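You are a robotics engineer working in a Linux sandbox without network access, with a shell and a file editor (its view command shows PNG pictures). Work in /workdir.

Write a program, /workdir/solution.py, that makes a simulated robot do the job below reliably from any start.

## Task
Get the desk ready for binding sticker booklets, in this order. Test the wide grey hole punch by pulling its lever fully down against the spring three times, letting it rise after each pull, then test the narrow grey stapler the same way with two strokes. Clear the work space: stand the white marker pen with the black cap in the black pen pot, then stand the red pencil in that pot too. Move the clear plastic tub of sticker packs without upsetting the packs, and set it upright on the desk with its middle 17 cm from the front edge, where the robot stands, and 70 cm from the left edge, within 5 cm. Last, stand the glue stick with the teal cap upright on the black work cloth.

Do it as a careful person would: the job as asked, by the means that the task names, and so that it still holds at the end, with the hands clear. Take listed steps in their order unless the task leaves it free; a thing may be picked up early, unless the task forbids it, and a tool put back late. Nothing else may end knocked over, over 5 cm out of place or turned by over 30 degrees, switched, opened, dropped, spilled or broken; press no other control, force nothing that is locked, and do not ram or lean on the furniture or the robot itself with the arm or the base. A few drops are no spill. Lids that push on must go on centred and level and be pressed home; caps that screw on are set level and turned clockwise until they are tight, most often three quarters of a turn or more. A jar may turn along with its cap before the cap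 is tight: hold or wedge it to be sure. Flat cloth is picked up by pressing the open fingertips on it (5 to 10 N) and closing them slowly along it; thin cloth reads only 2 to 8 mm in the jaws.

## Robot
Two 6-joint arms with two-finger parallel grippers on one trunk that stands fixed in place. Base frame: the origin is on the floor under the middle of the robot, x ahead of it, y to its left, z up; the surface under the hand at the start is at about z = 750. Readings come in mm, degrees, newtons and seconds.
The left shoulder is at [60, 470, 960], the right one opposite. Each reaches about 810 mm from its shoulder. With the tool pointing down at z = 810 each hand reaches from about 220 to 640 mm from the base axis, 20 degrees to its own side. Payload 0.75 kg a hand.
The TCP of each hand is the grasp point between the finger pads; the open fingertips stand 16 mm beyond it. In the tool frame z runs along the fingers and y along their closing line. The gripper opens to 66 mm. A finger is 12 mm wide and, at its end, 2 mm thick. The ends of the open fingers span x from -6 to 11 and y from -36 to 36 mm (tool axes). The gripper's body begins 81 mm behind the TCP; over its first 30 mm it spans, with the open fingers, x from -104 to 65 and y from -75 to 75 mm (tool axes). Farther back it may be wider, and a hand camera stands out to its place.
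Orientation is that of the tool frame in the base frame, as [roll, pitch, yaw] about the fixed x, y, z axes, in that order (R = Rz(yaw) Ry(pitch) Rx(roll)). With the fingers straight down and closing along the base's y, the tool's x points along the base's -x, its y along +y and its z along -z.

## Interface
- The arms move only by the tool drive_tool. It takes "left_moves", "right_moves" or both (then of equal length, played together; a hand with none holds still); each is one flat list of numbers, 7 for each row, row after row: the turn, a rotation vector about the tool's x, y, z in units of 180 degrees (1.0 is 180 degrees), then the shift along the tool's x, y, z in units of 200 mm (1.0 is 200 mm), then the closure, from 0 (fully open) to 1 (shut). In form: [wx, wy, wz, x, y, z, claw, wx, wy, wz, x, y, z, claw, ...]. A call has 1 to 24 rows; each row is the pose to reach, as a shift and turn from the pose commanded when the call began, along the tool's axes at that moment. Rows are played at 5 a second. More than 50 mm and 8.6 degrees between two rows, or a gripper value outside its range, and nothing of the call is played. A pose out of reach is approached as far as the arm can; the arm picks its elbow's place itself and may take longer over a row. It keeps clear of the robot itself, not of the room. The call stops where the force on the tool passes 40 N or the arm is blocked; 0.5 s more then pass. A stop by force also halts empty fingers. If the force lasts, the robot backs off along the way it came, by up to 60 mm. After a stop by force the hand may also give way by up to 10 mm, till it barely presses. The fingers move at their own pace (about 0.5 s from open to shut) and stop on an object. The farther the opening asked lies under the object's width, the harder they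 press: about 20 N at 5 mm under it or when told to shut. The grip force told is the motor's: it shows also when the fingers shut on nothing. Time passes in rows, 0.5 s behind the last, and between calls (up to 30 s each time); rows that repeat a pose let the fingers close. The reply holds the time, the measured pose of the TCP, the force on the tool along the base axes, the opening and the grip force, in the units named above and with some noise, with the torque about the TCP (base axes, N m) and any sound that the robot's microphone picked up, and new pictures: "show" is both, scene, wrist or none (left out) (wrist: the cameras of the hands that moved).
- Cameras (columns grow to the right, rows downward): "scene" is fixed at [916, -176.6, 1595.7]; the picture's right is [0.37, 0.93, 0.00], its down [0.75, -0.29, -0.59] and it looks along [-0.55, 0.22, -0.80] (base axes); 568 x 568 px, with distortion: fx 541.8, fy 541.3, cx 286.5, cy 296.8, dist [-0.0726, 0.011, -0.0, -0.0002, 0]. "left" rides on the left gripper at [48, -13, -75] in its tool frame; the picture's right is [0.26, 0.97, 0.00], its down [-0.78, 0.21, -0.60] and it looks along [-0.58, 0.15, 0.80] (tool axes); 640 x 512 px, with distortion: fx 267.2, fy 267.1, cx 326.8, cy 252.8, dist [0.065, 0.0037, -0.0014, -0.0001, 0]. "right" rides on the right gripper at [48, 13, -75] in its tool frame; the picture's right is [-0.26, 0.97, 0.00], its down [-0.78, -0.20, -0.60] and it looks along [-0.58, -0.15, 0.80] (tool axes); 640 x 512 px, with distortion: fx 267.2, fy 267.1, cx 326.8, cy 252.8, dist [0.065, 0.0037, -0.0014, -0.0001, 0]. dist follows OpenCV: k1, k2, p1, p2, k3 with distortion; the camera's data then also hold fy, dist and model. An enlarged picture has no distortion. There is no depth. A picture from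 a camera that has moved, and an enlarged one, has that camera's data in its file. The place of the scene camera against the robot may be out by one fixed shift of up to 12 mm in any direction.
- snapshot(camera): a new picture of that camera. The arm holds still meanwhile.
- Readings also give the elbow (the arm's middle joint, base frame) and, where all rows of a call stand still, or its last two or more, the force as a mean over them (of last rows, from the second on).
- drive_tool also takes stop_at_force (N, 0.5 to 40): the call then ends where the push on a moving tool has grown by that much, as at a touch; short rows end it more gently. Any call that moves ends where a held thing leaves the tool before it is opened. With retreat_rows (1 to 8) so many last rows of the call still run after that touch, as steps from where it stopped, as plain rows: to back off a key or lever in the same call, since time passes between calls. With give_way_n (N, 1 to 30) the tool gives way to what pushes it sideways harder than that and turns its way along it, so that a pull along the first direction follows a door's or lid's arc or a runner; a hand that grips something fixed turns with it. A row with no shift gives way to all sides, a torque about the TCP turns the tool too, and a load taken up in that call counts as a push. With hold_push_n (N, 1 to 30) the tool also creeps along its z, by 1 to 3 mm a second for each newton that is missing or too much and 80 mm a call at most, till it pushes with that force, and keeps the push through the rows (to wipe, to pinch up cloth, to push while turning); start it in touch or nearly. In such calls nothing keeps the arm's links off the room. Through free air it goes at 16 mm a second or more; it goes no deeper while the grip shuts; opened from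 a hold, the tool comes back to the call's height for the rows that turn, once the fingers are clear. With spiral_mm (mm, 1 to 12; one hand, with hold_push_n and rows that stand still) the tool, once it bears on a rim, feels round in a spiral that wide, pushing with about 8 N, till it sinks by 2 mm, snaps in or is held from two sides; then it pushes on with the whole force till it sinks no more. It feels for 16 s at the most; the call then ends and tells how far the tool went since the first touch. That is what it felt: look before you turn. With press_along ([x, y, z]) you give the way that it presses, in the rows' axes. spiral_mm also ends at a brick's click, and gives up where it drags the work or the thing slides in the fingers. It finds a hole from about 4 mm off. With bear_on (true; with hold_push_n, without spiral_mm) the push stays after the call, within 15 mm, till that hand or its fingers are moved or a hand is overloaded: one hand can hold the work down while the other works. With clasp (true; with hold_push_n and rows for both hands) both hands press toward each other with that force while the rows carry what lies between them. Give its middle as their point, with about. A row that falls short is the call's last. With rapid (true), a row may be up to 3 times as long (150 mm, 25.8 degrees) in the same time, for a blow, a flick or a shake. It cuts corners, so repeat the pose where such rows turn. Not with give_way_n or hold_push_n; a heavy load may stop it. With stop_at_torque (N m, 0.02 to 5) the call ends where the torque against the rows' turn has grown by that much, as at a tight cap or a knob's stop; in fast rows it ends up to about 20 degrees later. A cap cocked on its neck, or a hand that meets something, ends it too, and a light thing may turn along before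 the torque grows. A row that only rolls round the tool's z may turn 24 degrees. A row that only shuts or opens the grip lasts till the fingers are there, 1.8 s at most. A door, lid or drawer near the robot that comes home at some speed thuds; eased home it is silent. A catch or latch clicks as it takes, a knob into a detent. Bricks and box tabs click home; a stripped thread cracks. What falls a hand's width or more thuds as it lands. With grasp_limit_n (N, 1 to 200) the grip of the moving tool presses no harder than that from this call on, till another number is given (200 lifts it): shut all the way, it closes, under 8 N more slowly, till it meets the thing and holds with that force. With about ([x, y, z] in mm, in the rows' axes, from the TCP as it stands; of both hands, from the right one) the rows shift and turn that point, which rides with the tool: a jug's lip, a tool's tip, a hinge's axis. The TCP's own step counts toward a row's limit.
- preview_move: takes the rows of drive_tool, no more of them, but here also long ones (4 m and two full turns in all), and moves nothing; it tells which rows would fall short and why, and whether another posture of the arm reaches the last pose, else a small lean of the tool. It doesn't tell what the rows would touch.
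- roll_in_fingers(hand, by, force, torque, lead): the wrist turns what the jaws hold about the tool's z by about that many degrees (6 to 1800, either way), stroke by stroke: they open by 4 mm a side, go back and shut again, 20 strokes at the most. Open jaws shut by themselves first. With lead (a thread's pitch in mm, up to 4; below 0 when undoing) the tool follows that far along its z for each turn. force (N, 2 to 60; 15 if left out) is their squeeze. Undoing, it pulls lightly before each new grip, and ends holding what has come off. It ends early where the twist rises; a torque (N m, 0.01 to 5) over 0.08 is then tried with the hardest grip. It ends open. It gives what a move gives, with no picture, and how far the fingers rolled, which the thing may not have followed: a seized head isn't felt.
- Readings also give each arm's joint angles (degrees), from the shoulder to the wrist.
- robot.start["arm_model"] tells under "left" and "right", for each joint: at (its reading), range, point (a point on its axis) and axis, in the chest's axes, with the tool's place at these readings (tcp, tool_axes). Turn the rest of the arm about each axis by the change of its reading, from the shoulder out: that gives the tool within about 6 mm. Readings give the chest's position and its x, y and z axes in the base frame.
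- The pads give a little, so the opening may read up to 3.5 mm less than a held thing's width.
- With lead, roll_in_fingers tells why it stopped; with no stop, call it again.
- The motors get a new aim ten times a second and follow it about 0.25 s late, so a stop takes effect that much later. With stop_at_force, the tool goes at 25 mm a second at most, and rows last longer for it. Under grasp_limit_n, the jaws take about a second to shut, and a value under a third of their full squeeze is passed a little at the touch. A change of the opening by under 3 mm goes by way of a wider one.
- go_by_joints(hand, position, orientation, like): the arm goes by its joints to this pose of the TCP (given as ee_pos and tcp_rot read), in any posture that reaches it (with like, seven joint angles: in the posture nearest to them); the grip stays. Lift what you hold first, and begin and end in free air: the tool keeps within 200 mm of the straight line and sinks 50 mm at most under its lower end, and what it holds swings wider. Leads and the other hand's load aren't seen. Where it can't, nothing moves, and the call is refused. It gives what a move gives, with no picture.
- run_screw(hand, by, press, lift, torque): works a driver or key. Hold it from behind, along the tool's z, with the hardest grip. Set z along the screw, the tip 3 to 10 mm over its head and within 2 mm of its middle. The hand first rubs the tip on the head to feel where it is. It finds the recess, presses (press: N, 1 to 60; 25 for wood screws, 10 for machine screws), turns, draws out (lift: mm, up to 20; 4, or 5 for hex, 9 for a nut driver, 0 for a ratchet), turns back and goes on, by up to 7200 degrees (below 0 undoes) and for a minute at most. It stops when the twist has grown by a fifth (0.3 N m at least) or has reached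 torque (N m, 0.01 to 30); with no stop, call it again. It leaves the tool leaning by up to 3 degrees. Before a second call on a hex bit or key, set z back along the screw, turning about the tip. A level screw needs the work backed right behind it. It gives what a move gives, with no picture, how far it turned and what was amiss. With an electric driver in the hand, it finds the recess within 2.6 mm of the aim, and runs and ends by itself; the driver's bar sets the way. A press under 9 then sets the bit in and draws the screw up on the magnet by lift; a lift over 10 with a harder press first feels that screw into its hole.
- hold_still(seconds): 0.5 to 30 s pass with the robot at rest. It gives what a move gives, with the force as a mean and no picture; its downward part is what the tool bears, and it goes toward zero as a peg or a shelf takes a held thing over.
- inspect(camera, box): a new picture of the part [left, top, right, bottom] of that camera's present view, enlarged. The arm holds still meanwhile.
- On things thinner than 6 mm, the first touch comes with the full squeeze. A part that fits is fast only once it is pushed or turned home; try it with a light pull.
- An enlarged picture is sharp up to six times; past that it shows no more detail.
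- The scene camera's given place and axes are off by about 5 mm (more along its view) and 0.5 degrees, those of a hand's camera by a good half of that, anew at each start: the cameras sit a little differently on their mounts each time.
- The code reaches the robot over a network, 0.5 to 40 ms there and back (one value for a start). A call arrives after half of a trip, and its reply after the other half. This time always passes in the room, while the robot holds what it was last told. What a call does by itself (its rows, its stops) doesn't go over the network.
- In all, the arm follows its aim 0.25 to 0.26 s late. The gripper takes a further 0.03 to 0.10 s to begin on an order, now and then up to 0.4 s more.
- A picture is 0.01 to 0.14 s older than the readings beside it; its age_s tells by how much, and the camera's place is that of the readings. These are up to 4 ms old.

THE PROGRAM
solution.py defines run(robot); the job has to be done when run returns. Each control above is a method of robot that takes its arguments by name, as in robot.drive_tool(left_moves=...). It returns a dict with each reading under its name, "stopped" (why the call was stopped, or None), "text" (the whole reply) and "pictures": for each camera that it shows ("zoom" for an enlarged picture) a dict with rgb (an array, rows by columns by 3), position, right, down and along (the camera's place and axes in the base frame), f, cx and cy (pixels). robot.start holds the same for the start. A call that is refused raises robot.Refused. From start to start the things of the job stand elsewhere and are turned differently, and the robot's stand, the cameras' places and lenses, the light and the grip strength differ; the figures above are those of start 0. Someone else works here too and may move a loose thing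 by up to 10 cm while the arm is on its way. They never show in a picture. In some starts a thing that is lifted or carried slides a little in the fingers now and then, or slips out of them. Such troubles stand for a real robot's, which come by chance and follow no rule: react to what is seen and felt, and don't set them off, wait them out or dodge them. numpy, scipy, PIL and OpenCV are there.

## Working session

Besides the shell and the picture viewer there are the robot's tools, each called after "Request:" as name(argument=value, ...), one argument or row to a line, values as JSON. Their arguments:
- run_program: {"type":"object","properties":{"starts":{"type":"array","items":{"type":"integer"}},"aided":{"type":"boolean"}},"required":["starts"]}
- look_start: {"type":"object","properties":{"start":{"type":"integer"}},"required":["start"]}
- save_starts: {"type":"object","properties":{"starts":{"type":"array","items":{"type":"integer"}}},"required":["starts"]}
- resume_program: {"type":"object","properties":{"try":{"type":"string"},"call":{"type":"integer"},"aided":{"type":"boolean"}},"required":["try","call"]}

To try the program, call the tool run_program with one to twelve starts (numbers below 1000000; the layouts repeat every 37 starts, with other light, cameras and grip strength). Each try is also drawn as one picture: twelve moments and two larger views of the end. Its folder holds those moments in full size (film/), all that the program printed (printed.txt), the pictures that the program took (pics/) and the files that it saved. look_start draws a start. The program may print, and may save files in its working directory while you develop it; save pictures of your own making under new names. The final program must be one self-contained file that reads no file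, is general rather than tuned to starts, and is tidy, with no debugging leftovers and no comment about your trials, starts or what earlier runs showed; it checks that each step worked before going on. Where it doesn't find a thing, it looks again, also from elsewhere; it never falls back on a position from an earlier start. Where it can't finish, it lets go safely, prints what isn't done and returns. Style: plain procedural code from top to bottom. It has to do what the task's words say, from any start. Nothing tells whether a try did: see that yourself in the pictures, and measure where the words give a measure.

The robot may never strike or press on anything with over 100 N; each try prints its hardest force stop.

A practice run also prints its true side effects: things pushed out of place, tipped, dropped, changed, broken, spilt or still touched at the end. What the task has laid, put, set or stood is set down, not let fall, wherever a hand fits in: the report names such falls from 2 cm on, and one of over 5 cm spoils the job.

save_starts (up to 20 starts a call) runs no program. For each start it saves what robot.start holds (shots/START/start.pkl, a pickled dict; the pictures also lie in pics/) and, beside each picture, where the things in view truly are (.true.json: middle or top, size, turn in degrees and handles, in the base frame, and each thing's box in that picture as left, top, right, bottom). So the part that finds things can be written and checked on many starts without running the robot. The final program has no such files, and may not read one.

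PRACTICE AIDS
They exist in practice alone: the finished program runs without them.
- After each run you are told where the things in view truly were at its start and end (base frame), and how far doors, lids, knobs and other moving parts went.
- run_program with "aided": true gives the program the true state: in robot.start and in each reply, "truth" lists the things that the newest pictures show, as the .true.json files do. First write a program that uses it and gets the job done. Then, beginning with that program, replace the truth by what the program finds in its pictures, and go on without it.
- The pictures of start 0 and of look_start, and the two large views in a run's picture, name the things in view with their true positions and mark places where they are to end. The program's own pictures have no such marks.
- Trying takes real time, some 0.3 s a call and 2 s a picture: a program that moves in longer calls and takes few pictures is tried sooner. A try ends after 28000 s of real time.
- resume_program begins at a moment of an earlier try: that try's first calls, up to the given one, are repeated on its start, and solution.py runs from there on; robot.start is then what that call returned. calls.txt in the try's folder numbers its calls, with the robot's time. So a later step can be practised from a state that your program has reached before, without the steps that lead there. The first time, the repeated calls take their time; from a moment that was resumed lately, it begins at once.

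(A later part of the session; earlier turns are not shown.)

```bash
cd /workdir; cat dev/parts/50_finding.py dev/parts/55_survey.py dev/parts/60_levers.py
```

```text
# ------------------------------------------------------------------------------------------ finding things

WORK_SPACE = (470, 0), (300, 660)


def sleeve(start, end, radius, count=6, around=8):
    """Points on a cylinder round the x axis."""
    angles = np.arange(count * around) * 2 * np.pi * (1 + 1 / (count * around)) / around
    return np.c_[np.linspace(start, end, len(angles)), radius * np.cos(angles), radius * np.sin(angles)]


def flanks(start, end, radius):
    xs = np.arange(start, end, 4.0)
    return np.c_[xs, np.full(len(xs), radius)]


def outline(length, width, rounding, z, count=48):
    """Points round a level rectangle with these half sides, widened all round by the rounding."""
    angles = np.radians(np.arange(0, 360, 5) + 2.5)
    ways = np.c_[np.cos(angles), np.sin(angles)]
    corners = np.sign(ways) * [length, width] + rounding * ways
    corners = np.r_[corners, corners[:1]]
    along = np.r_[0, np.cumsum(np.linalg.norm(np.diff(corners, axis=0), axis=1))]
    spots = np.linspace(0, along[-1], count, endpoint=False)
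    return np.c_[np.interp(spots, along, corners[:, 0]), np.interp(spots, along, corners[:, 1]), np.full(count, z)]


def sloped(points, rise):
    return points + points[:, :1] * rise * UP


def resting(height, yaws):
    return [frame((0, 0, DESK + height), turn_z(yaw)) for yaw in yaws]


# A look is a list of (colour, weight, points in the thing's own frame). Rods lie along their x axis, and the
# levers rise toward +x. A footprint is the half length, half width, rounding and height of the thing as an obstacle.
KINDS = {
    "hole punch": {
        "look": [("light", 0.8, sloped(outline(39, 47, 4, 52, 40), 0.38)),
                 ("light", 0.2, sloped(outline(15, 22, 6, 56, 12), 0.38)),
                 ("light", -0.8, sloped(outline(47, 55, 5, 52, 40), 0.38)),
                 ("wood", -0.3, outline(42, 47, 6, 6, 32)), ("wood", 0.3, outline(48, 53, 10, 3, 32))],
        "rests": resting(0, range(0, 360, 10)), "footprint": (46, 51, 7, 76), "least": 0.6,
        "handle": (37, 0, 72), "stroke": 18.5},
    "stapler": {
        "look": [("light", 1.0, sleeve(-70, 56, 9, 5) @ turn_y(-6).T + [0, 0, 47]),
                 ("light", -0.6, sleeve(-70, 56, 24, 5) @ turn_y(-6).T + [0, 0, 47]),
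                 ("light", -0.2, np.r_[sleeve(-92, -80, 8, 1), sleeve(66, 78, 8, 1)] @ turn_y(-6).T + [0, 0, 47]),
                 ("wood", -0.3, outline(66, 10, 6, 5, 32)), ("wood", 0.3, outline(70, 14, 12, 3, 32))],
        "rests": resting(0, range(0, 360, 6)), "footprint": (66, 10, 10, 60), "least": 0.55,
        "handle": (40, 0, 58), "stroke": 14.5},
    "marker": {
        "look": [("white", 0.7, sleeve(-15, 58, 5)), ("white", -0.5, sleeve(-15, 58, 14)),
                 ("white", -0.3, np.r_[sleeve(-32, -19, 4, 2), sleeve(62, 75, 4, 2)]),
                 ("dark", 0.45, np.r_[sleeve(-65, -20, 6, 4), sleeve(62, 66, 6, 1)]),
                 ("dark", -0.3, np.r_[sleeve(-65, -20, 14, 4), sleeve(-76, -70, 5, 1), sleeve(70, 76, 5, 1)])],
        "rests": resting(9, range(0, 360, 6)), "footprint": (60, 0, 10, 19), "least": 0.45,
        "length": 135.0, "radius": 9.0, "insets": {1: 8, -1: 10}, "tip_height": 1.0, "best_lean": 55, "good_grip": 60,
        "flanks": np.r_[flanks(-63, -20, 8.8), flanks(-15, 64, 8.3)],
        "held_look": [("dark", 0.6, np.r_[sleeve(-65, -20, 6, 4), sleeve(62, 66, 6, 1)]),
                      ("dark", -0.3, np.r_[sleeve(-65, -20, 14, 4), sleeve(-80, -72, 5, 1), sleeve(72, 80, 5, 1)]),
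                      ("dark", -0.2, np.r_[sleeve(-13, -5, 5, 2), sleeve(48, 56, 5, 2)]),
                      ("wood", -0.4, sleeve(-15, 58, 5)), ("light", 0.2, sleeve(-15, 58, 5))]},
    "pencil": {
        "look": [("red", 1.0, sleeve(-67, 62, 2)), ("red", -0.6, sleeve(-67, 62, 7)),
                 ("red", -0.3, np.r_[sleeve(-84, -71, 1.5, 2), sleeve(65, 75, 1.5, 2)]),
                 ("wood", -0.15, sleeve(65, 85, 2, 2)), ("wood", 0.15, sleeve(-92, -72, 2, 2))],
        "rests": resting(4, range(0, 360, 3)), "footprint": (82, 0, 5, 9), "least": 0.52,
        "length": 172.0, "radius": 4.0, "insets": {1: 16, -1: 27}, "tip_height": -1.0, "best_lean": 42, "good_grip": 33,
        "flanks": flanks(-67, 62, 3.7)},
    "glue stick": {
        "look": [("teal", 0.7, sleeve(10, 44, 8)), ("teal", -0.4, sleeve(10, 44, 19)),
                 ("teal", -0.2, np.r_[sleeve(-20, -4, 4, 2), sleeve(56, 70, 4, 2)]),
                 ("light", 0.3, sleeve(-46, 0, 8)), ("light", -0.15, sleeve(-46, 0, 19))],
        "rests": [frame((0, 0, DESK + 48.5), turn_y(-90))] + resting(12.5, range(0, 360, 10)),
        "footprint": (37, 0, 13, 26), "least": 0.35,
        "length": 97.0, "radius": 12.5, "insets": {1: 22}, "tip_height": 2.0, "best_lean": 45, "good_grip": 30},
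    "pen pot": {
        "look": [("dark", 0.5, np.r_[outline(0, 0, 36, 4, 24), outline(0, 0, 22, 4, 12)]),
                 ("dark", -0.5, outline(0, 0, 46, 3)), ("wood", -0.3, outline(0, 0, 38, 4)),
                 ("wood", 0.3, outline(0, 0, 46, 3)), ("wood", -0.8, outline(0, 0, 40, 96)),
                 ("wood", 0.8, outline(0, 0, 46, 96))],
        "rests": resting(0, [0]), "footprint": (0, 0, 45, 176), "least": 0.48},
    "tub": {
        "look": [("bright", 1.5, outline(89, 53.5, 19, 65, 80)), ("bright", -0.75, outline(89, 53.5, 25, 65, 80)),
                 ("bright", -0.75, outline(89, 53.5, 13, 65, 80)),
                 ("wood", -0.3, outline(80, 45, 15, 62)), ("wood", 0.3, outline(89, 53.5, 30, 62))],
        "rests": resting(0, range(0, 180, 3)), "footprint": (89, 53.5, 21, 72), "least": 0.35},
    "desk corner": {
        "look": [("wood", 1.0, np.array([[x, -y, 0] for a in range(15, 135, 10) for x, y in ((a, 8), (8, a))])),
                 ("wood", -1.0, np.array([[x, -y, 0] for a in range(-5, 135, 10) for x, y in ((a, -8), (-8, a))]))],
        "rests": resting(0, [0]), "least": 0.72},
}


def likeness(views, look_of, poses):
    """How well the pictures show this look at each of the poses."""
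    total = 0
    for colour, weight, points in look_of:
        placed = np.einsum("nij,kj->nki", poses[:, :3, :3], points) + poses[:, None, :3, 3]
        values, counts = gather(views, colour, placed)
        total = total + weight * values.mean(1) / np.maximum(np.minimum(counts, 1).mean(1), 0.6)
    return total


def sharpness(views, flanks, poses):
    """How clearly the colour changes across the outline of a rod, given as rows of x and radius, at each pose."""
    axis, total, count = poses[:, None, :3, 0], 0, 0
    middles = poses[:, None, :3, 3] + flanks[:, :1] * axis
    for view in views:
        across = unit(np.cross(axis, middles - view["eye"][:3, 3]))
        for side in (across, -across):
            inner, outer = (project(view, middles + (flanks[:, 1:] + step) * side) for step in (-0.9, 0.9))
            change = sample(view["colours"]["logs"], inner) - sample(view["colours"]["logs"], outer)
            shown = sample(view["open"], outer)
            total = total + (shown * np.tanh(np.linalg.norm(change, axis=-1) / 0.6)).sum(1)
            count = count + shown.sum(1)
    return total / np.maximum(count, len(flanks))


def refine(worth, pose, spread, rounds=7):
    """Move a pose to where it is worth most. The spread is a turn and a shift along the base's axes."""
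    chance, mean, spread = np.random.default_rng(0), np.zeros(6), np.array(spread, float)

    def varied(steps):
        poses = np.tile(pose, (len(steps), 1, 1))
        poses[:, :3, :3] = Rotation.from_rotvec(steps[:, :3], degrees=True).as_matrix() @ pose[:3, :3]
        poses[:, :3, 3] += steps[:, 3:]
        return poses

    for _ in range(rounds):
        steps = mean + spread * chance.standard_normal((60 * np.count_nonzero(spread), 6))
        best = steps[np.argsort(-worth(varied(steps)))[:len(steps) // 9]]
        mean, spread = best.mean(0), 0.75 * best.std(0) + 0.25 * spread
    return varied(mean[None])[0], worth(varied(mean[None]))[0]


def settle_on_desk(views, kind, pose):
    turning = 3.0 if len(kind["rests"]) > 1 and not stands(pose) else 0.0
    return refine(partial(likeness, views, kind["look"]), pose, (0, 0, turning, 4, 4, 0))


def search(views, kind, middle, half):
    """A few rough resting poses, within a rectangle of the desk, at which the pictures may show a thing."""
    step, border = 3.0, 48
    xs, ys = (np.arange(m - h - border * step, m + h + border * step, step) for m, h in zip(middle, half))
    inner, layers, best, rests = (slice(border, -border),) * 2, {}, -9.0, 0
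    for k, rest in enumerate(kind["rests"]):
        total = np.zeros((len(xs) - 2 * border, len(ys) - 2 * border), np.float32)
        for colour, weight, points in kind["look"]:
            for i, j, level in np.round(place(rest, points) / [step, step, 2 * step]).astype(int):
                if (colour, level) not in layers:
                    layers[colour, level] = gather(views, colour, level_grid(xs, ys, level * 2 * step))[0]
                total += weight / len(points) * layers[colour, level][border + i:i - border or None,
                                                                      border + j:j - border or None]
        best, rests = np.maximum(best, total), np.where(total > best, k, rests)
    found = []
    for _ in range(3):
        i, j = np.unravel_index(best.argmax(), best.shape)
        found.append(shifted(kind["rests"][rests[i, j]], [xs[i + border], ys[j + border], 0]))
        best[max(i - 6, 0):i + 7, max(j - 6, 0):j + 7] = -9
    return found


def best_fit(views, kind, middle, half, rough_views=None, before=None):
    """The resting pose at which the pictures show a thing, or None. A pose near the one before is preferred."""
    def worth(pose, fit):
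        if before is None:
            return fit
        turn, shift = difference(before, pose)
        return fit - 0.08 * (np.linalg.norm(shift) > 12) - 0.12 * (np.linalg.norm(turn) > 100 and "length" in kind)

    guesses = search(rough_views or views, kind, middle, half) + ([] if before is None else [before])
    fits = [settle_on_desk(views, kind, pose) for pose in guesses]
    pose, fit = max(fits, key=lambda found: worth(*found))
    TRACE("fit", [n for n in KINDS if KINDS[n] is kind], pose[:3, 3], round(heading(pose[:2, 0])), [round(float(f), 2) for _, f in fits])
    return pose if fit > kind["least"] else None


def stands(pose):
    return pose[2, 0] > 0.7


def note(job, name, pose):
    """Remember where a thing rests. The tub's y axis is kept toward the wall that faced the robot at first."""
    kind = KINDS[name]
    if name == "tub":
        pose = pose if pose[:3, 1] @ job["tub_front"] > 0 else pose @ frame(axes=turn_z(180))
        job["tub_front"] = pose[:3, 1]
    *shape, height = (0, 0, kind["radius"], kind["length"]) if stands(pose) else kind["footprint"]
    job["things"][name] = {"pose": pose, "block": (*pose[:2, 3], heading(pose[:2, 0]), *shape, DESK + height)}


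def spot(job, name, views, rough_views=None):
    """Search the pictures for a thing, round its last place or else all over the work space, and note where it is."""
    before = where(job, name) if name in job["things"] else None
    area = WORK_SPACE if before is None else (before[:2, 3], (125, 125))
    pose = best_fit(views, KINDS[name], *area, rough_views, before)
    if pose is not None:
        note(job, name, pose)
    return pose is not None


def where(job, name):
    return job["things"][name]["pose"]


# -------------------------------------------------------------------------------------------------- survey

PARKED = {"left": frame((280, 625, 1050), pointing(35, 0, 0)), "right": frame((280, -625, 1050), pointing(-35, 0, 0))}
LOOKOUTS = {
    "left": [((330, 470, 1040), (80, 55, 155)), ((520, 330, 1060), (0, 45, 165)), ((470, 60, 1040), (-45, 40, 155)),
             ((330, 330, 980), (-30, 10, 110)), ((340, 130, 1000), (-45, 20, 0)), ((330, 330, 980), (0, 0, 0)),
             ((380, 200, 1000), (0, 10, -100))],
    "right": [((350, -330, 980), (0, 0, -90)), ((400, -300, 1000), (10, 20, 0)), ((300, -200, 960), (50, 0, 0)),
              ((330, -120, 980), (45, 10, 100)), ((380, -150, 1030), (70, 55, 160)), ((480, -300, 1040), (20, 45, 150))]}
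CORNER_LOOKOUTS = [((380, 200, 1000), (0, 10, -100)), ((330, 400, 1000), (10, 15, -80)), ((300, 600, 1000), (20, 15, -80))]
ON_DESK = ["hole punch", "stapler", "marker", "pencil", "pen pot", "tub", "glue stick"]


def park(job, *hands):
    for hand in hands:
        if np.linalg.norm(difference(true_pose(job, hand), PARKED[hand])[1]) > 30:
            travel(job, hand, PARKED[hand])


def look_round(job, rise=0):
    """A scene picture with the arms out of the way, and the pictures that the hands take on a round each."""
    job["keep_out"].append(UNSURVEYED)
    try:
        park(job, *SIDE)
        views = [look(job, "scene")]
        for hand in SIDE:
            set_fingers(job, hand, FULL_OPENING)
            for position, orientation in LOOKOUTS[hand]:
                travel(job, hand, frame(position + rise * UP, pointing(*orientation)))
                views.append(look(job, hand))
            park(job, hand)
    finally:
        job["keep_out"].pop()
    return views


def find_tub_goal(job, views):
    """Where the tub is to stand, measured from the front left corner of the desk."""
    outward = [view for view in views if view["camera"] == "left" and view["eye"][1, 2] > 0.4]
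    corner = best_fit(outward, KINDS["desk corner"], (150, 900), (200, 330)) if outward else None
    for position, orientation in CORNER_LOOKOUTS:
        if corner is None:
            travel(job, "left", frame(position, pointing(*orientation)))
            corner = best_fit([look(job, "left")], KINDS["desk corner"], (150, 900), (200, 330))
    if corner is None:
        raise RuntimeError("the desk's edges were not found")
    return corner[:3, 3] + [170, -700, 0]


def survey(job):
    """Calibrate the arms and the cameras, find the things and measure the desk."""
    views = look_round(job)
    if not calibrate(job, views[0], views[1:]):
        views += look_round(job, 30)[1:]
        if not calibrate(job, views[0], views[1:]):
            raise RuntimeError("the cameras could not be calibrated")
    job["things"] = {}
    for name in ON_DESK:
        if not spot(job, name, views, rough_views=views[:1]) and not spot(job, name, views):
            find_again(job, name)
    behind_tub = where(job, "tub") @ frame((0, -185, 0))
    job["keep_out"] = [(*behind_tub[:2, 3], heading(behind_tub[:2, 0]), 220, 100, 0, DESK + 110)]
    job["tub_goal"] = find_tub_goal(job, views)


def find_again(job, name):
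    """Look for a thing all over the work space: from the scene camera, then from the hands."""
    job["things"].pop(name, None)
    park(job, *SIDE)
    scene = look(job, "scene")
    if not spot(job, name, [scene]) and not spot(job, name, look_round(job, 15)):
        raise RuntimeError(f"the {name} was not found")


def refresh(job):
    """Take the hands out of the way and note where the things stand now, as far as the scene camera shows them."""
    park(job, *SIDE)
    scene = look(job, "scene")
    for name in list(job["things"]):
        pose, fit = settle_on_desk([scene], KINDS[name], where(job, name))
        if fit < KINDS[name]["least"] or np.linalg.norm(pose[:3, 3] - where(job, name)[:3, 3]) > 10:
            spot(job, name, [view for view in [zoom(job, "scene", pose[:3, 3], 220)] if view is not None] or [scene])


def close_views(job, hand, point, radius):
    return [view for view in (look(job, hand), zoom(job, "scene", point, radius)) if view is not None]


def approach(job, name, plan, height):
    """Hover over a thing and look, until it lies where it was expected. Gives the hand and its pose at the thing."""
    if name not in job["things"]:
        find_again(job, name)
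    for _ in range(6):
        before = where(job, name)
        hand, pose = plan(job, name)
        park(job, OTHER[hand])
        if opening_of(job, hand) < FULL_OPENING - 5:
            set_fingers(job, hand, FULL_OPENING)
        travel(job, hand, tool_at(hand, above(hand, pose, height)))
        if not spot(job, name, close_views(job, hand, before[:3, 3], 170)):
            find_again(job, name)
            continue
        turn, shift = difference(before, where(job, name))
        if np.linalg.norm(shift) < 9 and np.linalg.norm(turn) < 7:
            return hand, where(job, name) @ np.linalg.inv(before) @ pose
    raise RuntimeError(f"the {name} does not stay in its place")


def room_at(job, hand, pose, opening, *ignored):
    """How far the hand stays from the desk (but for its fingers) and the things; very little if out of reach."""
    joints = reach_joints(hand, pose)
    if joints is None:
        return -99.0
    balls, fingers = arm_balls(hand, joints, opening), 2 * len(FINGER_BALLS)
    return min(block_gaps(balls, blocks_but(job, *ignored)).min(), (balls[fingers:, 2] - balls[fingers:, 3]).min() - DESK)


def ease(hand, pose):
    """How many degrees the joints stay from their limits and from a stretch at which friction reads as a push."""
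    joints = solve_joints(hand, pose)
    return min((joints - JOINT_LOW).min(), (JOINT_HIGH - joints).min(), joints[2] - STRETCHED)


# -------------------------------------------------------------------------------------------------- levers

def plan_press(job, name):
    """A hand and its pose with the shut fingertips on the lever's handle."""
    handle, options = place(where(job, name), KINDS[name]["handle"]), []
    for hand in SIDE:
        away = handle - shoulder(hand)
        for lean in (0, 12, 24):
            for turn in (0, 90, 180, 270):
                axes = pointing(heading(away), lean, heading(away) - heading(where(job, name)[:2, 0]) + turn)
                pose = frame(handle - 16 * axes[:, 2], axes)
                room = min(room_at(job, hand, shifted(pose, rise * UP), 0, name) for rise in (-25, 40))
                worth = min(room, 20) + min(ease(hand, pose), 30) / 2 - lean - np.linalg.norm(away) / 20 + 3 * (turn % 180 > 0)
                options.append((worth, room, hand, pose))
    _, room, hand, pose = max(options, key=lambda option: option[0])
    if room < 0:
        raise RuntimeError(f"no hand gets at the {name}")
    return hand, pose


def stroke(job, hand, touch, full):
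    """Press a lever down until it goes no farther, and let it rise. True if it went its full way against a stop."""
    def depth():
        return touch[2, 3] - true_pose(job, hand)[2, 3]

    move(job, hand, shifted(touch, 6 * UP), within=2.0)
    stopped, at_stop = move(job, hand, shifted(touch, (1 - full) * UP), step=4.0, learn=False, push=11.0), False
    for _ in range(6):
        if stopped or at_stop or depth() > full + 9:
            break
        before, aim = depth(), solve_joints(hand, job[hand]["aim"])
        stopped = play(job, hand, [tool_at(hand, aim - 5.0 * yielding(hand, aim))] * 3)
        force = job["reading"][hand + "_ft_force"][2]
        TRACE("press", depth(), force, true_pose(job, hand)[:3, 3] - touch[:3, 3], job["reading"][hand + "_ft_force"], stopped)
        at_stop = depth() - before < 0.9 and force > 22
    reached = depth()
    let_up(job, hand, shifted(touch, 18 * UP))
    return (at_stop or bool(stopped)) and abs(reached - full) < 8


def let_up(job, hand, goal):
    """Take the push off without a jerk, and rise to the goal."""
    arm = job[hand]
    play(job, hand, [tool_at(hand, read_joints(job, hand))] * 2)
    arm["direction"] = np.zeros(6)
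    move(job, hand, goal, step=8.0, learn=False)


def test_lever(job, name, strokes):
    """Work a lever until it has been fully down so many times in all."""
    counts = job["strokes"]
    if counts.setdefault(name, 0) < strokes:
        hand, touch = approach(job, name, plan_press, 70)
        set_fingers(job, hand, 0)
        while counts[name] < strokes and stroke(job, hand, touch, KINDS[name]["stroke"]):
            counts[name] += 1
        move(job, hand, tool_at(hand, above(hand, touch, 70)))
    if counts[name] < strokes:
        raise RuntimeError(f"the {name} did not go fully down")
```

```bash
cd /workdir; cat dev/parts/65_holding.py dev/parts/70_rods.py
```

```text
# ------------------------------------------------------------------------------------ taking and letting go

def holds(job):
    """Whether the fingers still stand as far apart as the thing is wide."""
    grip = job["grip"]
    return grip is not None and max(0.45, grip["width"] - 5) < opening_of(job, grip["hand"]) < grip["width"] + 4


def check_grip(job, stopped=None):
    if not holds(job):
        raise RuntimeError(f"the {job['grip']['name']} is not in the fingers")
    if stopped:
        raise RuntimeError(f"the hand was stopped with the {job['grip']['name']}")


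def take(job, name, hand, pose, width, opening, shape, clear=14):
    """Lower the fingers round a thing, from a height at which they clear it, and shut them.

    The thing's shape is a set of spheres in its own frame.
    """
    set_fingers(job, hand, opening)
    if move(job, hand, shifted(pose, clear * UP), within=1.5) or move(job, hand, pose, step=4.0, learn=False) \
            or true_pose(job, hand)[2, 3] - pose[2, 3] > 8:
        raise RuntimeError(f"the fingers did not get round the {name}")
    ease_off(job, hand)
    set_fingers(job, hand, 0)
    held = np.linalg.inv(true_pose(job, hand)) @ where(job, name)
    TRACE("take", name, difference(pose, true_pose(job, hand)), opening_of(job, hand), job["reading"][hand + "_ft_force"])
    job["grip"] = {"name": name, "hand": hand, "width": width, "opening": opening, "held": held, "shape": shape,
                   "home": true_pose(job, hand)}
    del job["things"][name]
    check_grip(job)


def held_pose(job):
    return true_pose(job, job["grip"]["hand"]) @ job["grip"]["held"]


def load_of(job):
    return carry_balls(job["grip"]["held"], job["grip"]["shape"])


def carry(job, goal, within=None):
    travel(job, job["grip"]["hand"], goal, load_of(job), within)
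    check_grip(job)


def lift(job, height):
    hand = job["grip"]["hand"]
    check_grip(job, move(job, hand, tool_at(hand, above(hand, true_pose(job, hand), height)), step=10.0))


def nearest_rest(name, pose):
    """The pose in which a thing would rest on the desk right under this one."""
    rest = max(KINDS[name]["rests"], key=lambda rest: abs(rest[2, 0] - pose[2, 0]) * -1)
    return frame((*pose[:2, 3], rest[2, 3]), rest[:3, :3] if stands(rest) else turn_z(heading(pose[:2, 0])))


def release(job, opening, away):
    """Open the fingers, note where the thing should have come to rest, and draw the hand off along the given way."""
    grip = job["grip"]
    hand = grip["hand"]
    note(job, grip["name"], nearest_rest(grip["name"], held_pose(job)))
    job["grip"], job[hand]["weight"] = None, 0.0
    set_fingers(job, hand, opening)
    move(job, hand, shifted(true_pose(job, hand), away), step=10.0, learn=False)


def set_down(job, pose):
    """Lower the held thing to the tool pose at which it rests on the desk, and let go."""
    grip = job["grip"]
    hand = grip["hand"]
    touch_down(job, hand, pose)
    job[hand]["weight"] = 0.0
    if bearing(job, hand) < TOUCH - 4:
        move(job, hand, shifted(pose, -0.5 * UP), step=3.0, learn=False, push=2.0)
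        ease_off(job, hand)
    TRACE("down", difference(pose, true_pose(job, hand)), job["reading"][hand + "_ft_force"])
    TRUE(job, "sticker tub", "glue stick")
    set_fingers(job, hand, grip["width"] + 5)
    release(job, grip["opening"], 30 * (UP - pose[:3, 2]))


def let_go(job):
    """Put down what is held, open the fingers and take the hands out of the way."""
    grip = job["grip"]
    if holds(job):
        hand = grip["hand"]
        if grip["name"] == "tub":
            rest = nearest_rest("tub", held_pose(job)) @ np.linalg.inv(grip["held"])
        else:
            rest = grip["home"]
            carry(job, shifted(rest, 25 * UP), within=2.0)
        set_down(job, rest)
    elif grip is not None:
        release(job, grip["opening"], 50 * UP)
    park(job, *SIDE)


# ---------------------------------------------------------------------------------------------- lying rods

# A rod is taken near one end with the hand leaning along it, so that a turn of the wrist can stand it up.
END_GRIPS = [(55, 0), (50, 0), (45, 0), (40, 0), (35, 0), (30, 0), (25, 0), (35, 180), (30, 180), (25, 180)]
MIDDLE_GRIPS = [(0, 0), (0, 180), (15, 0), (15, 180), (30, 0), (30, 180)]
FINGER_CORNERS, PINCH = {0: (11, 0, 16), 180: (-6, 0, 16)}, (2, 0, 12)


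def rod_opening(name):
    return 2 * KINDS[name]["radius"] + 20


def rod_grip(name, rod, along, end, lean, roll):
    """The tool pose with the fingertips' lower corners on the desk beside a spot of the rod."""
    axes = pointing(heading(-end * rod[:2, 0]), lean, roll)
    corner = np.r_[place(rod, [along, 0, 0])[:2], DESK + KINDS[name]["tip_height"]]
    return frame(corner - axes @ FINGER_CORNERS[roll], axes)


def grip_room(job, name, hand, pose):
    return min(room_at(job, hand, shifted(pose, rise * UP), rod_opening(name), name) for rise in (0, 50))


def best_end_grip(job, name, hand, rod, bound_for):
    """The worth and the tool pose of the best grip at an end of the rod, or None.

    The grip must also let the hand hold the rod upright with its lower tip at the point that it is bound for.
    """
    kind, options = KINDS[name], []
    for (end, inset), (lean, roll) in product(kind["insets"].items(), END_GRIPS):
        pose = rod_grip(name, rod, end * (kind["length"] / 2 - inset), end, lean, roll)
        upright = frame(bound_for + (kind["length"] - inset) * UP, pointing(heading(bound_for - shoulder(hand)), 90 - lean, 180))
        spare = solve_joints(hand, upright @ frame((0, 0, -16)))[2] - 36
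        room = grip_room(job, name, hand, pose) if spare > 0 else 0
        if room > 3:
            worth = min(lean, kind["best_lean"]) + min(room, 8) + min(ease(hand, pose), 12) + min(spare, 24) / 2
            options.append((worth - inset, pose))
    return max(options, key=lambda option: option[0], default=None)


def plan_relay(job, name, taker, bound_for):
    """A grip at the rod's middle, and a tool pose that lays it where the taker can get it by an end; or None."""
    rod, grips = where(job, name), []
    for hand in SIDE:
        for end in (1, -1):
            for lean, roll in MIDDLE_GRIPS:
                pose = rod_grip(name, rod, 0, end, lean, roll)
                room = grip_room(job, name, hand, pose)
                if room > 0:
                    grips.append((lean - min(room, 10) - min(ease(hand, pose), 10), hand, pose))
    places = [frame((x, y, rod[2, 3]), turn_z(yaw)) for x in range(280, 520, 30) for y in range(-560, 561, 40)
              for yaw in range(0, 360, 30)]
    places.sort(key=lambda new: np.linalg.norm(new[:3, 3] - rod[:3, 3]) + angle_between(new[:3, 0], rod[:3, 0]) / 2)
    for new in places if grips else []:
        if block_gaps(carry_balls(new, rod_shape(name)), blocks_but(job, name)).min() < 25:
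            continue
        grip = best_end_grip(job, name, taker, new, bound_for)
        if grip is not None and grip[0] > KINDS[name]["good_grip"] + 4:
            for _, hand, pose in sorted(grips, key=lambda option: option[0]):
                if grip_room(job, name, hand, new @ np.linalg.inv(rod) @ pose) > 8:
                    return hand, pose, new @ np.linalg.inv(rod) @ pose
    return None


def rod_shape(name):
    half, radius = KINDS[name]["length"] / 2, KINDS[name]["radius"]
    return rod_balls([radius - half, 0, 0], [half - radius, 0, 0], radius + 1)


def take_rod(job, name, hand, pose):
    take(job, name, hand, pose, 2 * KINDS[name]["radius"], rod_opening(name), rod_shape(name))
    held = job["grip"]["held"]
    along = unit(held[:3, 0] * [1, 0, 1])
    job["grip"]["held"] = frame(held[:3, 3] * [1, 0, 1], np.c_[along, [0, 1, 0], np.cross(along, [0, 1, 0])])
    lift(job, 40)


def take_by_end(job, name, taker, bound_for):
    """Pick a lying rod up by an end; where it lies awkwardly, lay it somewhere better first."""
    def plan(job, name):
        grip = best_end_grip(job, name, taker, where(job, name), bound_for)
        awkward = grip is None or grip[0] < KINDS[name]["good_grip"] and not relaid
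        job["relay"] = plan_relay(job, name, taker, bound_for) if awkward else None
        if job["relay"] is None and grip is None:
            raise RuntimeError(f"no hand gets at the {name}")
        return (taker, grip[1]) if job["relay"] is None else job["relay"][:2]

    for relaid in (False, True, True):
        hand, pose = approach(job, name, plan, 55)
        end = np.sign(place(np.linalg.inv(where(job, name)), place(pose, PINCH))[0])
        take_rod(job, name, hand, pose)
        if job["relay"] is None:
            job["grip"]["end"] = end
            return
        carry(job, shifted(job["relay"][2], 25 * UP), within=2.0)
        set_down(job, shifted(job["relay"][2], 1.5 * UP))
    raise RuntimeError(f"the {name} could not be taken by an end")


def tip_in_tool(job):
    """The frame at the free tip of the held rod, with its z up the rod, in the tool's frame."""
    grip = job["grip"]
    return grip["held"] @ frame((-grip["end"] * KINDS[grip["name"]]["length"] / 2, 0, 0), turn_y(90 * grip["end"]))


def upright_over(job, tip, azimuth):
    """The tool pose that holds the rod upright with its tip here and the fingers pointing toward the azimuth."""
    tool = np.linalg.inv(tip_in_tool(job))
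    return frame(tip, turn_z(azimuth - heading(tool[:2, 2]))) @ tool


def measure_held(job, views):
    """Fit the held rod, which may have swung or slid between the pads, to the pictures. True if they show it."""
    grip, kind = job["grip"], KINDS[job["grip"]["name"]]
    tool, look_of = true_pose(job, grip["hand"]), kind.get("held_look", kind["look"])
    pinch, expected = frame(place(tool, PINCH), tool[:3, :3]), held_pose(job)

    def worth(poses):
        held = np.linalg.inv(pinch) @ poses
        moved = (np.linalg.inv(poses) @ pinch - np.linalg.inv(expected) @ pinch)[:, :3, 3]
        strain = np.c_[held[:, 1, 3] / 2, held[:, 1, 0] / 0.025, moved[:, 0] / 5, np.hypot(*moved[:, 1:].T) / 2.5]
        return (2 * likeness(views, look_of, poses) + 3 * sharpness(views, kind["flanks"], poses)
                - 0.06 * np.log1p(strain ** 2).sum(1))

    guesses = np.array([pinch @ frame(axes=turn_y(swing)) @ np.linalg.inv(pinch) @ expected @ frame((slide, 0, 0))
                        for swing in np.arange(-40, 40, 1.0) for slide in range(-20, 21, 5)])
    rod, _ = refine(worth, guesses[worth(guesses).argmax()], (1, 1, 0, 2, 2, 2), 9)
    seen = likeness(views, look_of, rod[None])[0] > 0.1 and sharpness(views, kind["flanks"], rod[None])[0] > 0.48
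    TRACE("held", seen, likeness(views, look_of, rod[None]) * 10, sharpness(views, kind["flanks"], rod[None]) * 10, difference(expected, rod), "tip", (rod @ np.linalg.inv(grip["held"]) @ tip_in_tool(job))[:3, 3], "axis", rod[:2, 0] * 57.3)
    if seen:
        grip["held"] = np.linalg.inv(tool) @ rod
    return seen


# ------------------------------------------------------------------------------------------------- pen pot

POT_RADIUS, POT_FLOOR, POT_RIM, OVER_POT = 37.0, 4.0, 98.0, 195.0
# The thin pens lean on the rim: colour, radius, length, distance of the foot and of the top from the middle.
POT_PENS = [("yellow", 4, 172, 22, 42), ("green", 4, 172, 22, 42), ("blue", 5.5, 142, 19, 37),
            ("red", 5.5, 142, 19, 37), ("dark", 5.5, 142, 19, 37)]
# The upper part of a standing marker, from its top down: with a red plug, with a black plug or with a black cap.
MARKER_TOPS = {
    "red": [("red", 1.0, sleeve(0, 5, 6, 3)), ("red", -0.7, sleeve(-4, 10, 14, 3)), ("light", 0.4, sleeve(12, 40, 5, 3))],
    1: [("dark", 0.6, sleeve(0, 6, 6, 3)), ("dark", -0.4, sleeve(-4, 10, 14, 3)), ("light", 0.6, sleeve(10, 45, 6, 4)),
        ("light", -0.4, sleeve(10, 45, 14, 4))],
    -1: [("dark", 1.0, sleeve(2, 48, 6)), ("dark", -0.7, sleeve(-4, 40, 14)), ("light", 0.3, sleeve(54, 75, 5, 3))]}


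def watch_pot(job, hand):
    """Bring a hand to where its camera sees the pot and the air over it from the side."""
    pot = where(job, "pen pot")[:3, 3]
    away = (pot - shoulder(hand)) * [1, 1, 0]
    spot_xy = shoulder(hand) + unit(away) * min(np.linalg.norm(away) - 360, 640)
    travel(job, hand, frame((*spot_xy[:2], DESK + 290), pointing(heading(away), 42, 0)))
    look(job, hand)


def pot_views(job, watcher, top):
    """Enlarged pictures of the pot, up to this height, from the scene camera and from the watching hand."""
    middle = np.r_[where(job, "pen pot")[:2, 3], (DESK + top) / 2]
    views = [zoom(job, camera, middle, (top - DESK) / 2 + 45) for camera in ("scene", watcher)]
    return [view for view in views if view is not None]


def marker_top(job, views, look_of, others):
    """The pose (x down the marker, from its top) at which a marker of this look stands in the pot, and its fit."""
    pot = where(job, "pen pot")[:3, 3]

    def worth(poses):
        slant = np.degrees(np.hypot(poses[:, 0, 0], poses[:, 1, 0]))
        return likeness(views, look_of, poses) + 2 * sharpness(views, flanks(2, 75, 8.5), poses) - 0.03 * np.log1p(slant ** 2)

    spots = [pot + [x, y, 0] for x in range(-33, 34, 3) for y in range(-33, 34, 3) if np.hypot(x, y) < 35]
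    poses = np.array([frame(spot_xy + 139 * UP, turn_y(90)) for spot_xy in spots
                      if all(np.linalg.norm(spot_xy[:2] - other[:2, 3]) > 15 for other in others)])
    top, _ = refine(partial(likeness, views, look_of), poses[likeness(views, look_of, poses).argmax()], (3, 3, 0, 2, 2, 1), 4)
    downs = [unit(foot + POT_FLOOR * UP - top[:3, 3]) for foot in spots if np.linalg.norm(foot - pot) < 30]
    poses = np.array([frame(top[:3, 3], turn_z(heading(down)) @ turn_y(angle_between(down, UP) - 90)) for down in downs])
    top, _ = refine(worth, poses[worth(poses).argmax()], (1.5, 1.5, 0, 1.5, 1.5, 1), 6)
    return top, likeness(views, look_of, top[None])[0]


def pot_contents(job, views):
    """Spheres along each thing that stands in the pot, measured from the middle of the pot."""
    pot, contents, tops = where(job, "pen pot"), {}, []
    for colour, radius, length, foot, top in POT_PENS:
        leaning = frame((foot, 0, 4), turn_y(np.degrees(np.arcsin((top - foot) / length)) - 90))
        poses = np.array([pot @ frame(axes=turn_z(azimuth)) @ leaning for azimuth in range(0, 360, 3)])
        look_of = [(colour, 1.0, sleeve(80, length - 22, radius / 2)), (colour, -0.7, sleeve(80, length - 22, 2 * radius))]
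        fits = likeness(views, look_of, poses)
        TRACE("pen", colour, fits.argmax() * 3, round(float(fits.max()), 2))
        if fits.max() > 0.15:
            contents[colour + " pen"] = carry_balls(poses[fits.argmax()], rod_balls([0, 0, 0], [length - radius, 0, 0], radius))
    for name, key in (("red marker", "red"), ("marker", job["potted"].get("marker"))):
        if key is not None:
            top, fit = marker_top(job, views, MARKER_TOPS[key], tops)
            TRACE("top", key, top[:3, 3] - pot[:3, 3], top[:3, 0] * 57.3, round(float(fit), 2))
            if fit > 0.25:
                tops.append(top)
                contents[name] = carry_balls(top, rod_balls([7, 0, 0], [126, 0, 0], 9.0))
    return {name: balls - np.r_[pot[:3, 3], 0] for name, balls in contents.items()}


def study_pot(job, watcher):
    """Find the pot and what stands in it, with the other hand out of the way. Gives the pictures."""
    park(job, OTHER[watcher])
    for _ in range(3):
        watch_pot(job, watcher)
        before, views = where(job, "pen pot")[:3, 3], pot_views(job, watcher, DESK + 180)
        if not spot(job, "pen pot", views):
            find_again(job, "pen pot")
        elif np.linalg.norm(where(job, "pen pot")[:3, 3] - before) < 30:
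            job["contents"] = pot_contents(job, views)
            return views
    raise RuntimeError("the pen pot does not stay in its place")


def pencil_in_pot(job, views, red_pen):
    """Whether a second red rod, apart from the red pen, rises out of the pot."""
    pot, spots = where(job, "pen pot")[:3, 3], np.array([[x, y, 0] for x in range(-44, 45, 4) for y in range(-44, 45, 4)])
    tops = spots[np.linalg.norm(spots, axis=1) < 46] + 148 * UP
    if red_pen is not None:
        tops = tops[np.linalg.norm(tops - red_pen[-1, :3], axis=1) > 11]
    slants = [turn_z(azimuth) @ turn_y(90 + slant) for slant in (3, 9, 15) for azimuth in range(0, 360, 45)]
    poses = np.array([frame(pot + top, axes) for top in tops for axes in slants])
    look_of = [("red", 1.0, sleeve(0, 45, 2, 3)), ("red", -0.7, sleeve(0, 45, 8, 3))]
    best, fit = refine(partial(likeness, views, look_of), poses[likeness(views, look_of, poses).argmax()], (2, 2, 0, 1, 1, 0), 4)
    TRACE("pencil top", best[:3, 3] - pot, round(float(fit), 2))
    return fit > 0.45


def free_spots(contents, radius, floor):
    """A few of the spots in the pot at which an upright rod reaches down this far most freely, with their gaps."""
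    spots = np.array([[x, y, 0] for x in np.arange(-33, 33, 1.5) for y in np.arange(-33, 33, 1.5)])
    beside = contents[contents[:, 2] > floor - 4]
    gaps = (np.linalg.norm(spots[:, None, :2] - beside[:, :2], axis=-1) - beside[:, 3]).min(1)
    gaps, chosen = np.minimum(gaps, POT_RADIUS - np.linalg.norm(spots, axis=1)) - radius, []
    for _ in range(12):
        chosen.append((spots[gaps.argmax()], gaps.max()))
        gaps[np.linalg.norm(spots - chosen[-1][0], axis=1) < 2.5] = -99
    return chosen


def plan_entry(job, refused):
    """Where in the pot to stand the held rod, how low to let go and where the fingers point, so as to touch nothing."""
    grip, pot = job["grip"], where(job, "pen pot")[:3, 3]
    hand, options = grip["hand"], []
    contents = np.concatenate([np.c_[outline(0, 0, POT_RADIUS + 3, 97), np.full(48, 3)], *job["contents"].values(), *refused])
    tall = contents[contents[:, 2] > 90]
    tall[:, 3] += 3 * (tall[:, 2] > 150)
    entries = [(spot, gap, drop) for drop in (4, 9, 15) for spot, gap in free_spots(contents, grip["width"] / 2, POT_FLOOR + drop)]
    for azimuth in range(-180, 180, 6):
        low, high = (upright_over(job, pot + height * UP, azimuth) for height in (POT_FLOOR, OVER_POT))
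        room = min(room_at(job, hand, pose, grip["width"], "pen pot") for pose in (low, high))
        if room > 5 and straight_way(hand, [high, low]):
            fingers = carry_balls(shifted(low, -pot), np.r_[finger_balls(grip["width"]), finger_balls(grip["width"] + 6), HAND_BALLS])
            comfort = min(ease(hand, low), ease(hand, high), 20) / 3 + min(room, 25) / 5
            for spot, gap, drop in entries:
                finger_gap = ball_gap(fingers + [*spot[:2], drop, 0], tall)
                worth = 2 * min(gap, 4) + min(gap, 9) / 2 + min(finger_gap, 7) + comfort - drop / 4
                options.append((worth, spot, POT_FLOOR + drop, azimuth, gap, finger_gap))
    if not options:
        raise RuntimeError("the hand cannot get over the pen pot")
    TRACE("entry", max(options, key=lambda option: option[0]), len(options))
    return max(options, key=lambda option: option[0])[1:4]


def tip_pose(job):
    return true_pose(job, job["grip"]["hand"]) @ tip_in_tool(job)


def line_up(job, watcher, refused):
    """Hold the rod upright over the freest spot of the pot. Gives that spot, how low to let go, and the azimuth."""
    length = KINDS[job["grip"]["name"]]["length"]
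    for _ in range(5):
        before = where(job, "pen pot")[:3, 3]
        entry, floor, azimuth = plan_entry(job, refused)
        carry(job, upright_over(job, before + entry + OVER_POT * UP, azimuth))
        views = pot_views(job, watcher, DESK + OVER_POT + length)
        if not spot(job, "pen pot", views):
            raise RuntimeError("the pen pot is not where it was")
        if not measure_held(job, views):
            raise RuntimeError("the held rod is not to be seen")
        if np.linalg.norm(where(job, "pen pot")[:3, 3] - before) > 12:
            watch_pot(job, watcher)
            job["contents"] = pot_contents(job, pot_views(job, watcher, DESK + 180))
        elif angle_between(tip_pose(job)[:3, 2], UP) < 8:
            return entry, floor, azimuth
    raise RuntimeError("the rod could not be lined up over the pen pot")


def lower_into_pot(job, watcher, entry, floor, azimuth):
    """Lower the rod in stages, looking at it and the pot after each. True if its tip has got down into the pot."""
    hand, length = job["grip"]["hand"], KINDS[job["grip"]["name"]]["length"]
    pot = where(job, "pen pot")[:3, 3]
    for height in (153, POT_RIM):
        goal = pot + entry + height * UP
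        stopped = move(job, hand, upright_over(job, goal, azimuth), within=1.5, step=6.0)
        check_grip(job)
        views = pot_views(job, watcher, goal[2] + length)
        seen = measure_held(job, views)
        TRACE("at", tip_pose(job)[:3, 3] - goal, job["reading"][hand + "_ft_force"])
        TRUE(job)
        moved = np.linalg.norm(settle_on_desk(views, KINDS["pen pot"], where(job, "pen pot"))[0][:3, 3] - pot) > 8 \
            or likeness(views, KINDS["pen pot"]["look"], where(job, "pen pot")[None])[0] < 0.25
        if stopped or moved or seen and (np.linalg.norm(tip_pose(job)[:3, 3] - goal) > 14
                                         or angle_between(tip_pose(job)[:3, 2], UP) > 12):
            return False
    for height in (70, 44):
        move(job, hand, upright_over(job, pot + entry + height * UP, azimuth), step=5.0)
        TRACE("stage", tip_pose(job)[:3, 3] - pot - entry, job["reading"][hand + "_ft_force"])
        if tip_pose(job)[2, 3] > DESK + height + 10:
            return False
    move(job, hand, upright_over(job, pot + entry + floor * UP, azimuth), step=5.0, learn=False)
    check_grip(job)
    TRACE("bottom", tip_pose(job)[:3, 3] - pot - entry, job["reading"][hand + "_ft_force"])
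    pot_views(job, watcher, DESK + 200); TRUE(job)
    return tip_pose(job)[2, 3] < DESK + POT_FLOOR + 25


def insert(job, watcher):
    grip, refused = job["grip"], []
    hand = grip["hand"]
    for _ in range(4):
        entry, floor, azimuth = line_up(job, watcher, refused)
        if lower_into_pot(job, watcher, entry, floor, azimuth):
            job["potted"][grip["name"]] = grip["end"]
            release(job, grip["width"] + 6, -50 * true_pose(job, hand)[:3, 2] + 15 * UP)
            del job["things"][grip["name"]]
            return
        refused.append(np.array([[*entry[:2], 100, 2]]))
        move(job, hand, shifted(true_pose(job, hand), (DESK + OVER_POT - tip_pose(job)[2, 3]) * UP), step=10.0)
    raise RuntimeError(f"the {grip['name']} does not go down into the pot")


def stand_in_pot(job, name):
    hand = min(SIDE, key=lambda side: np.linalg.norm(shoulder(side) - where(job, "pen pot")[:3, 3]))
    if name not in job["potted"]:
        if "contents" not in job:
            study_pot(job, OTHER[hand])
        take_by_end(job, name, hand, where(job, "pen pot")[:3, 3] + OVER_POT * UP)
        TRUE(job)
        watch_pot(job, OTHER[hand])
        insert(job, OTHER[hand])
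    red_pen = job["contents"].get("red pen")
    views = study_pot(job, OTHER[hand])
    TRUE(job)
    if not (pencil_in_pot(job, views, red_pen) if name == "pencil" else name in job["contents"]) \
            and spot(job, name, look_round(job, 15)):
        del job["potted"][name]
        raise RuntimeError(f"the {name} is not in the pot")
```

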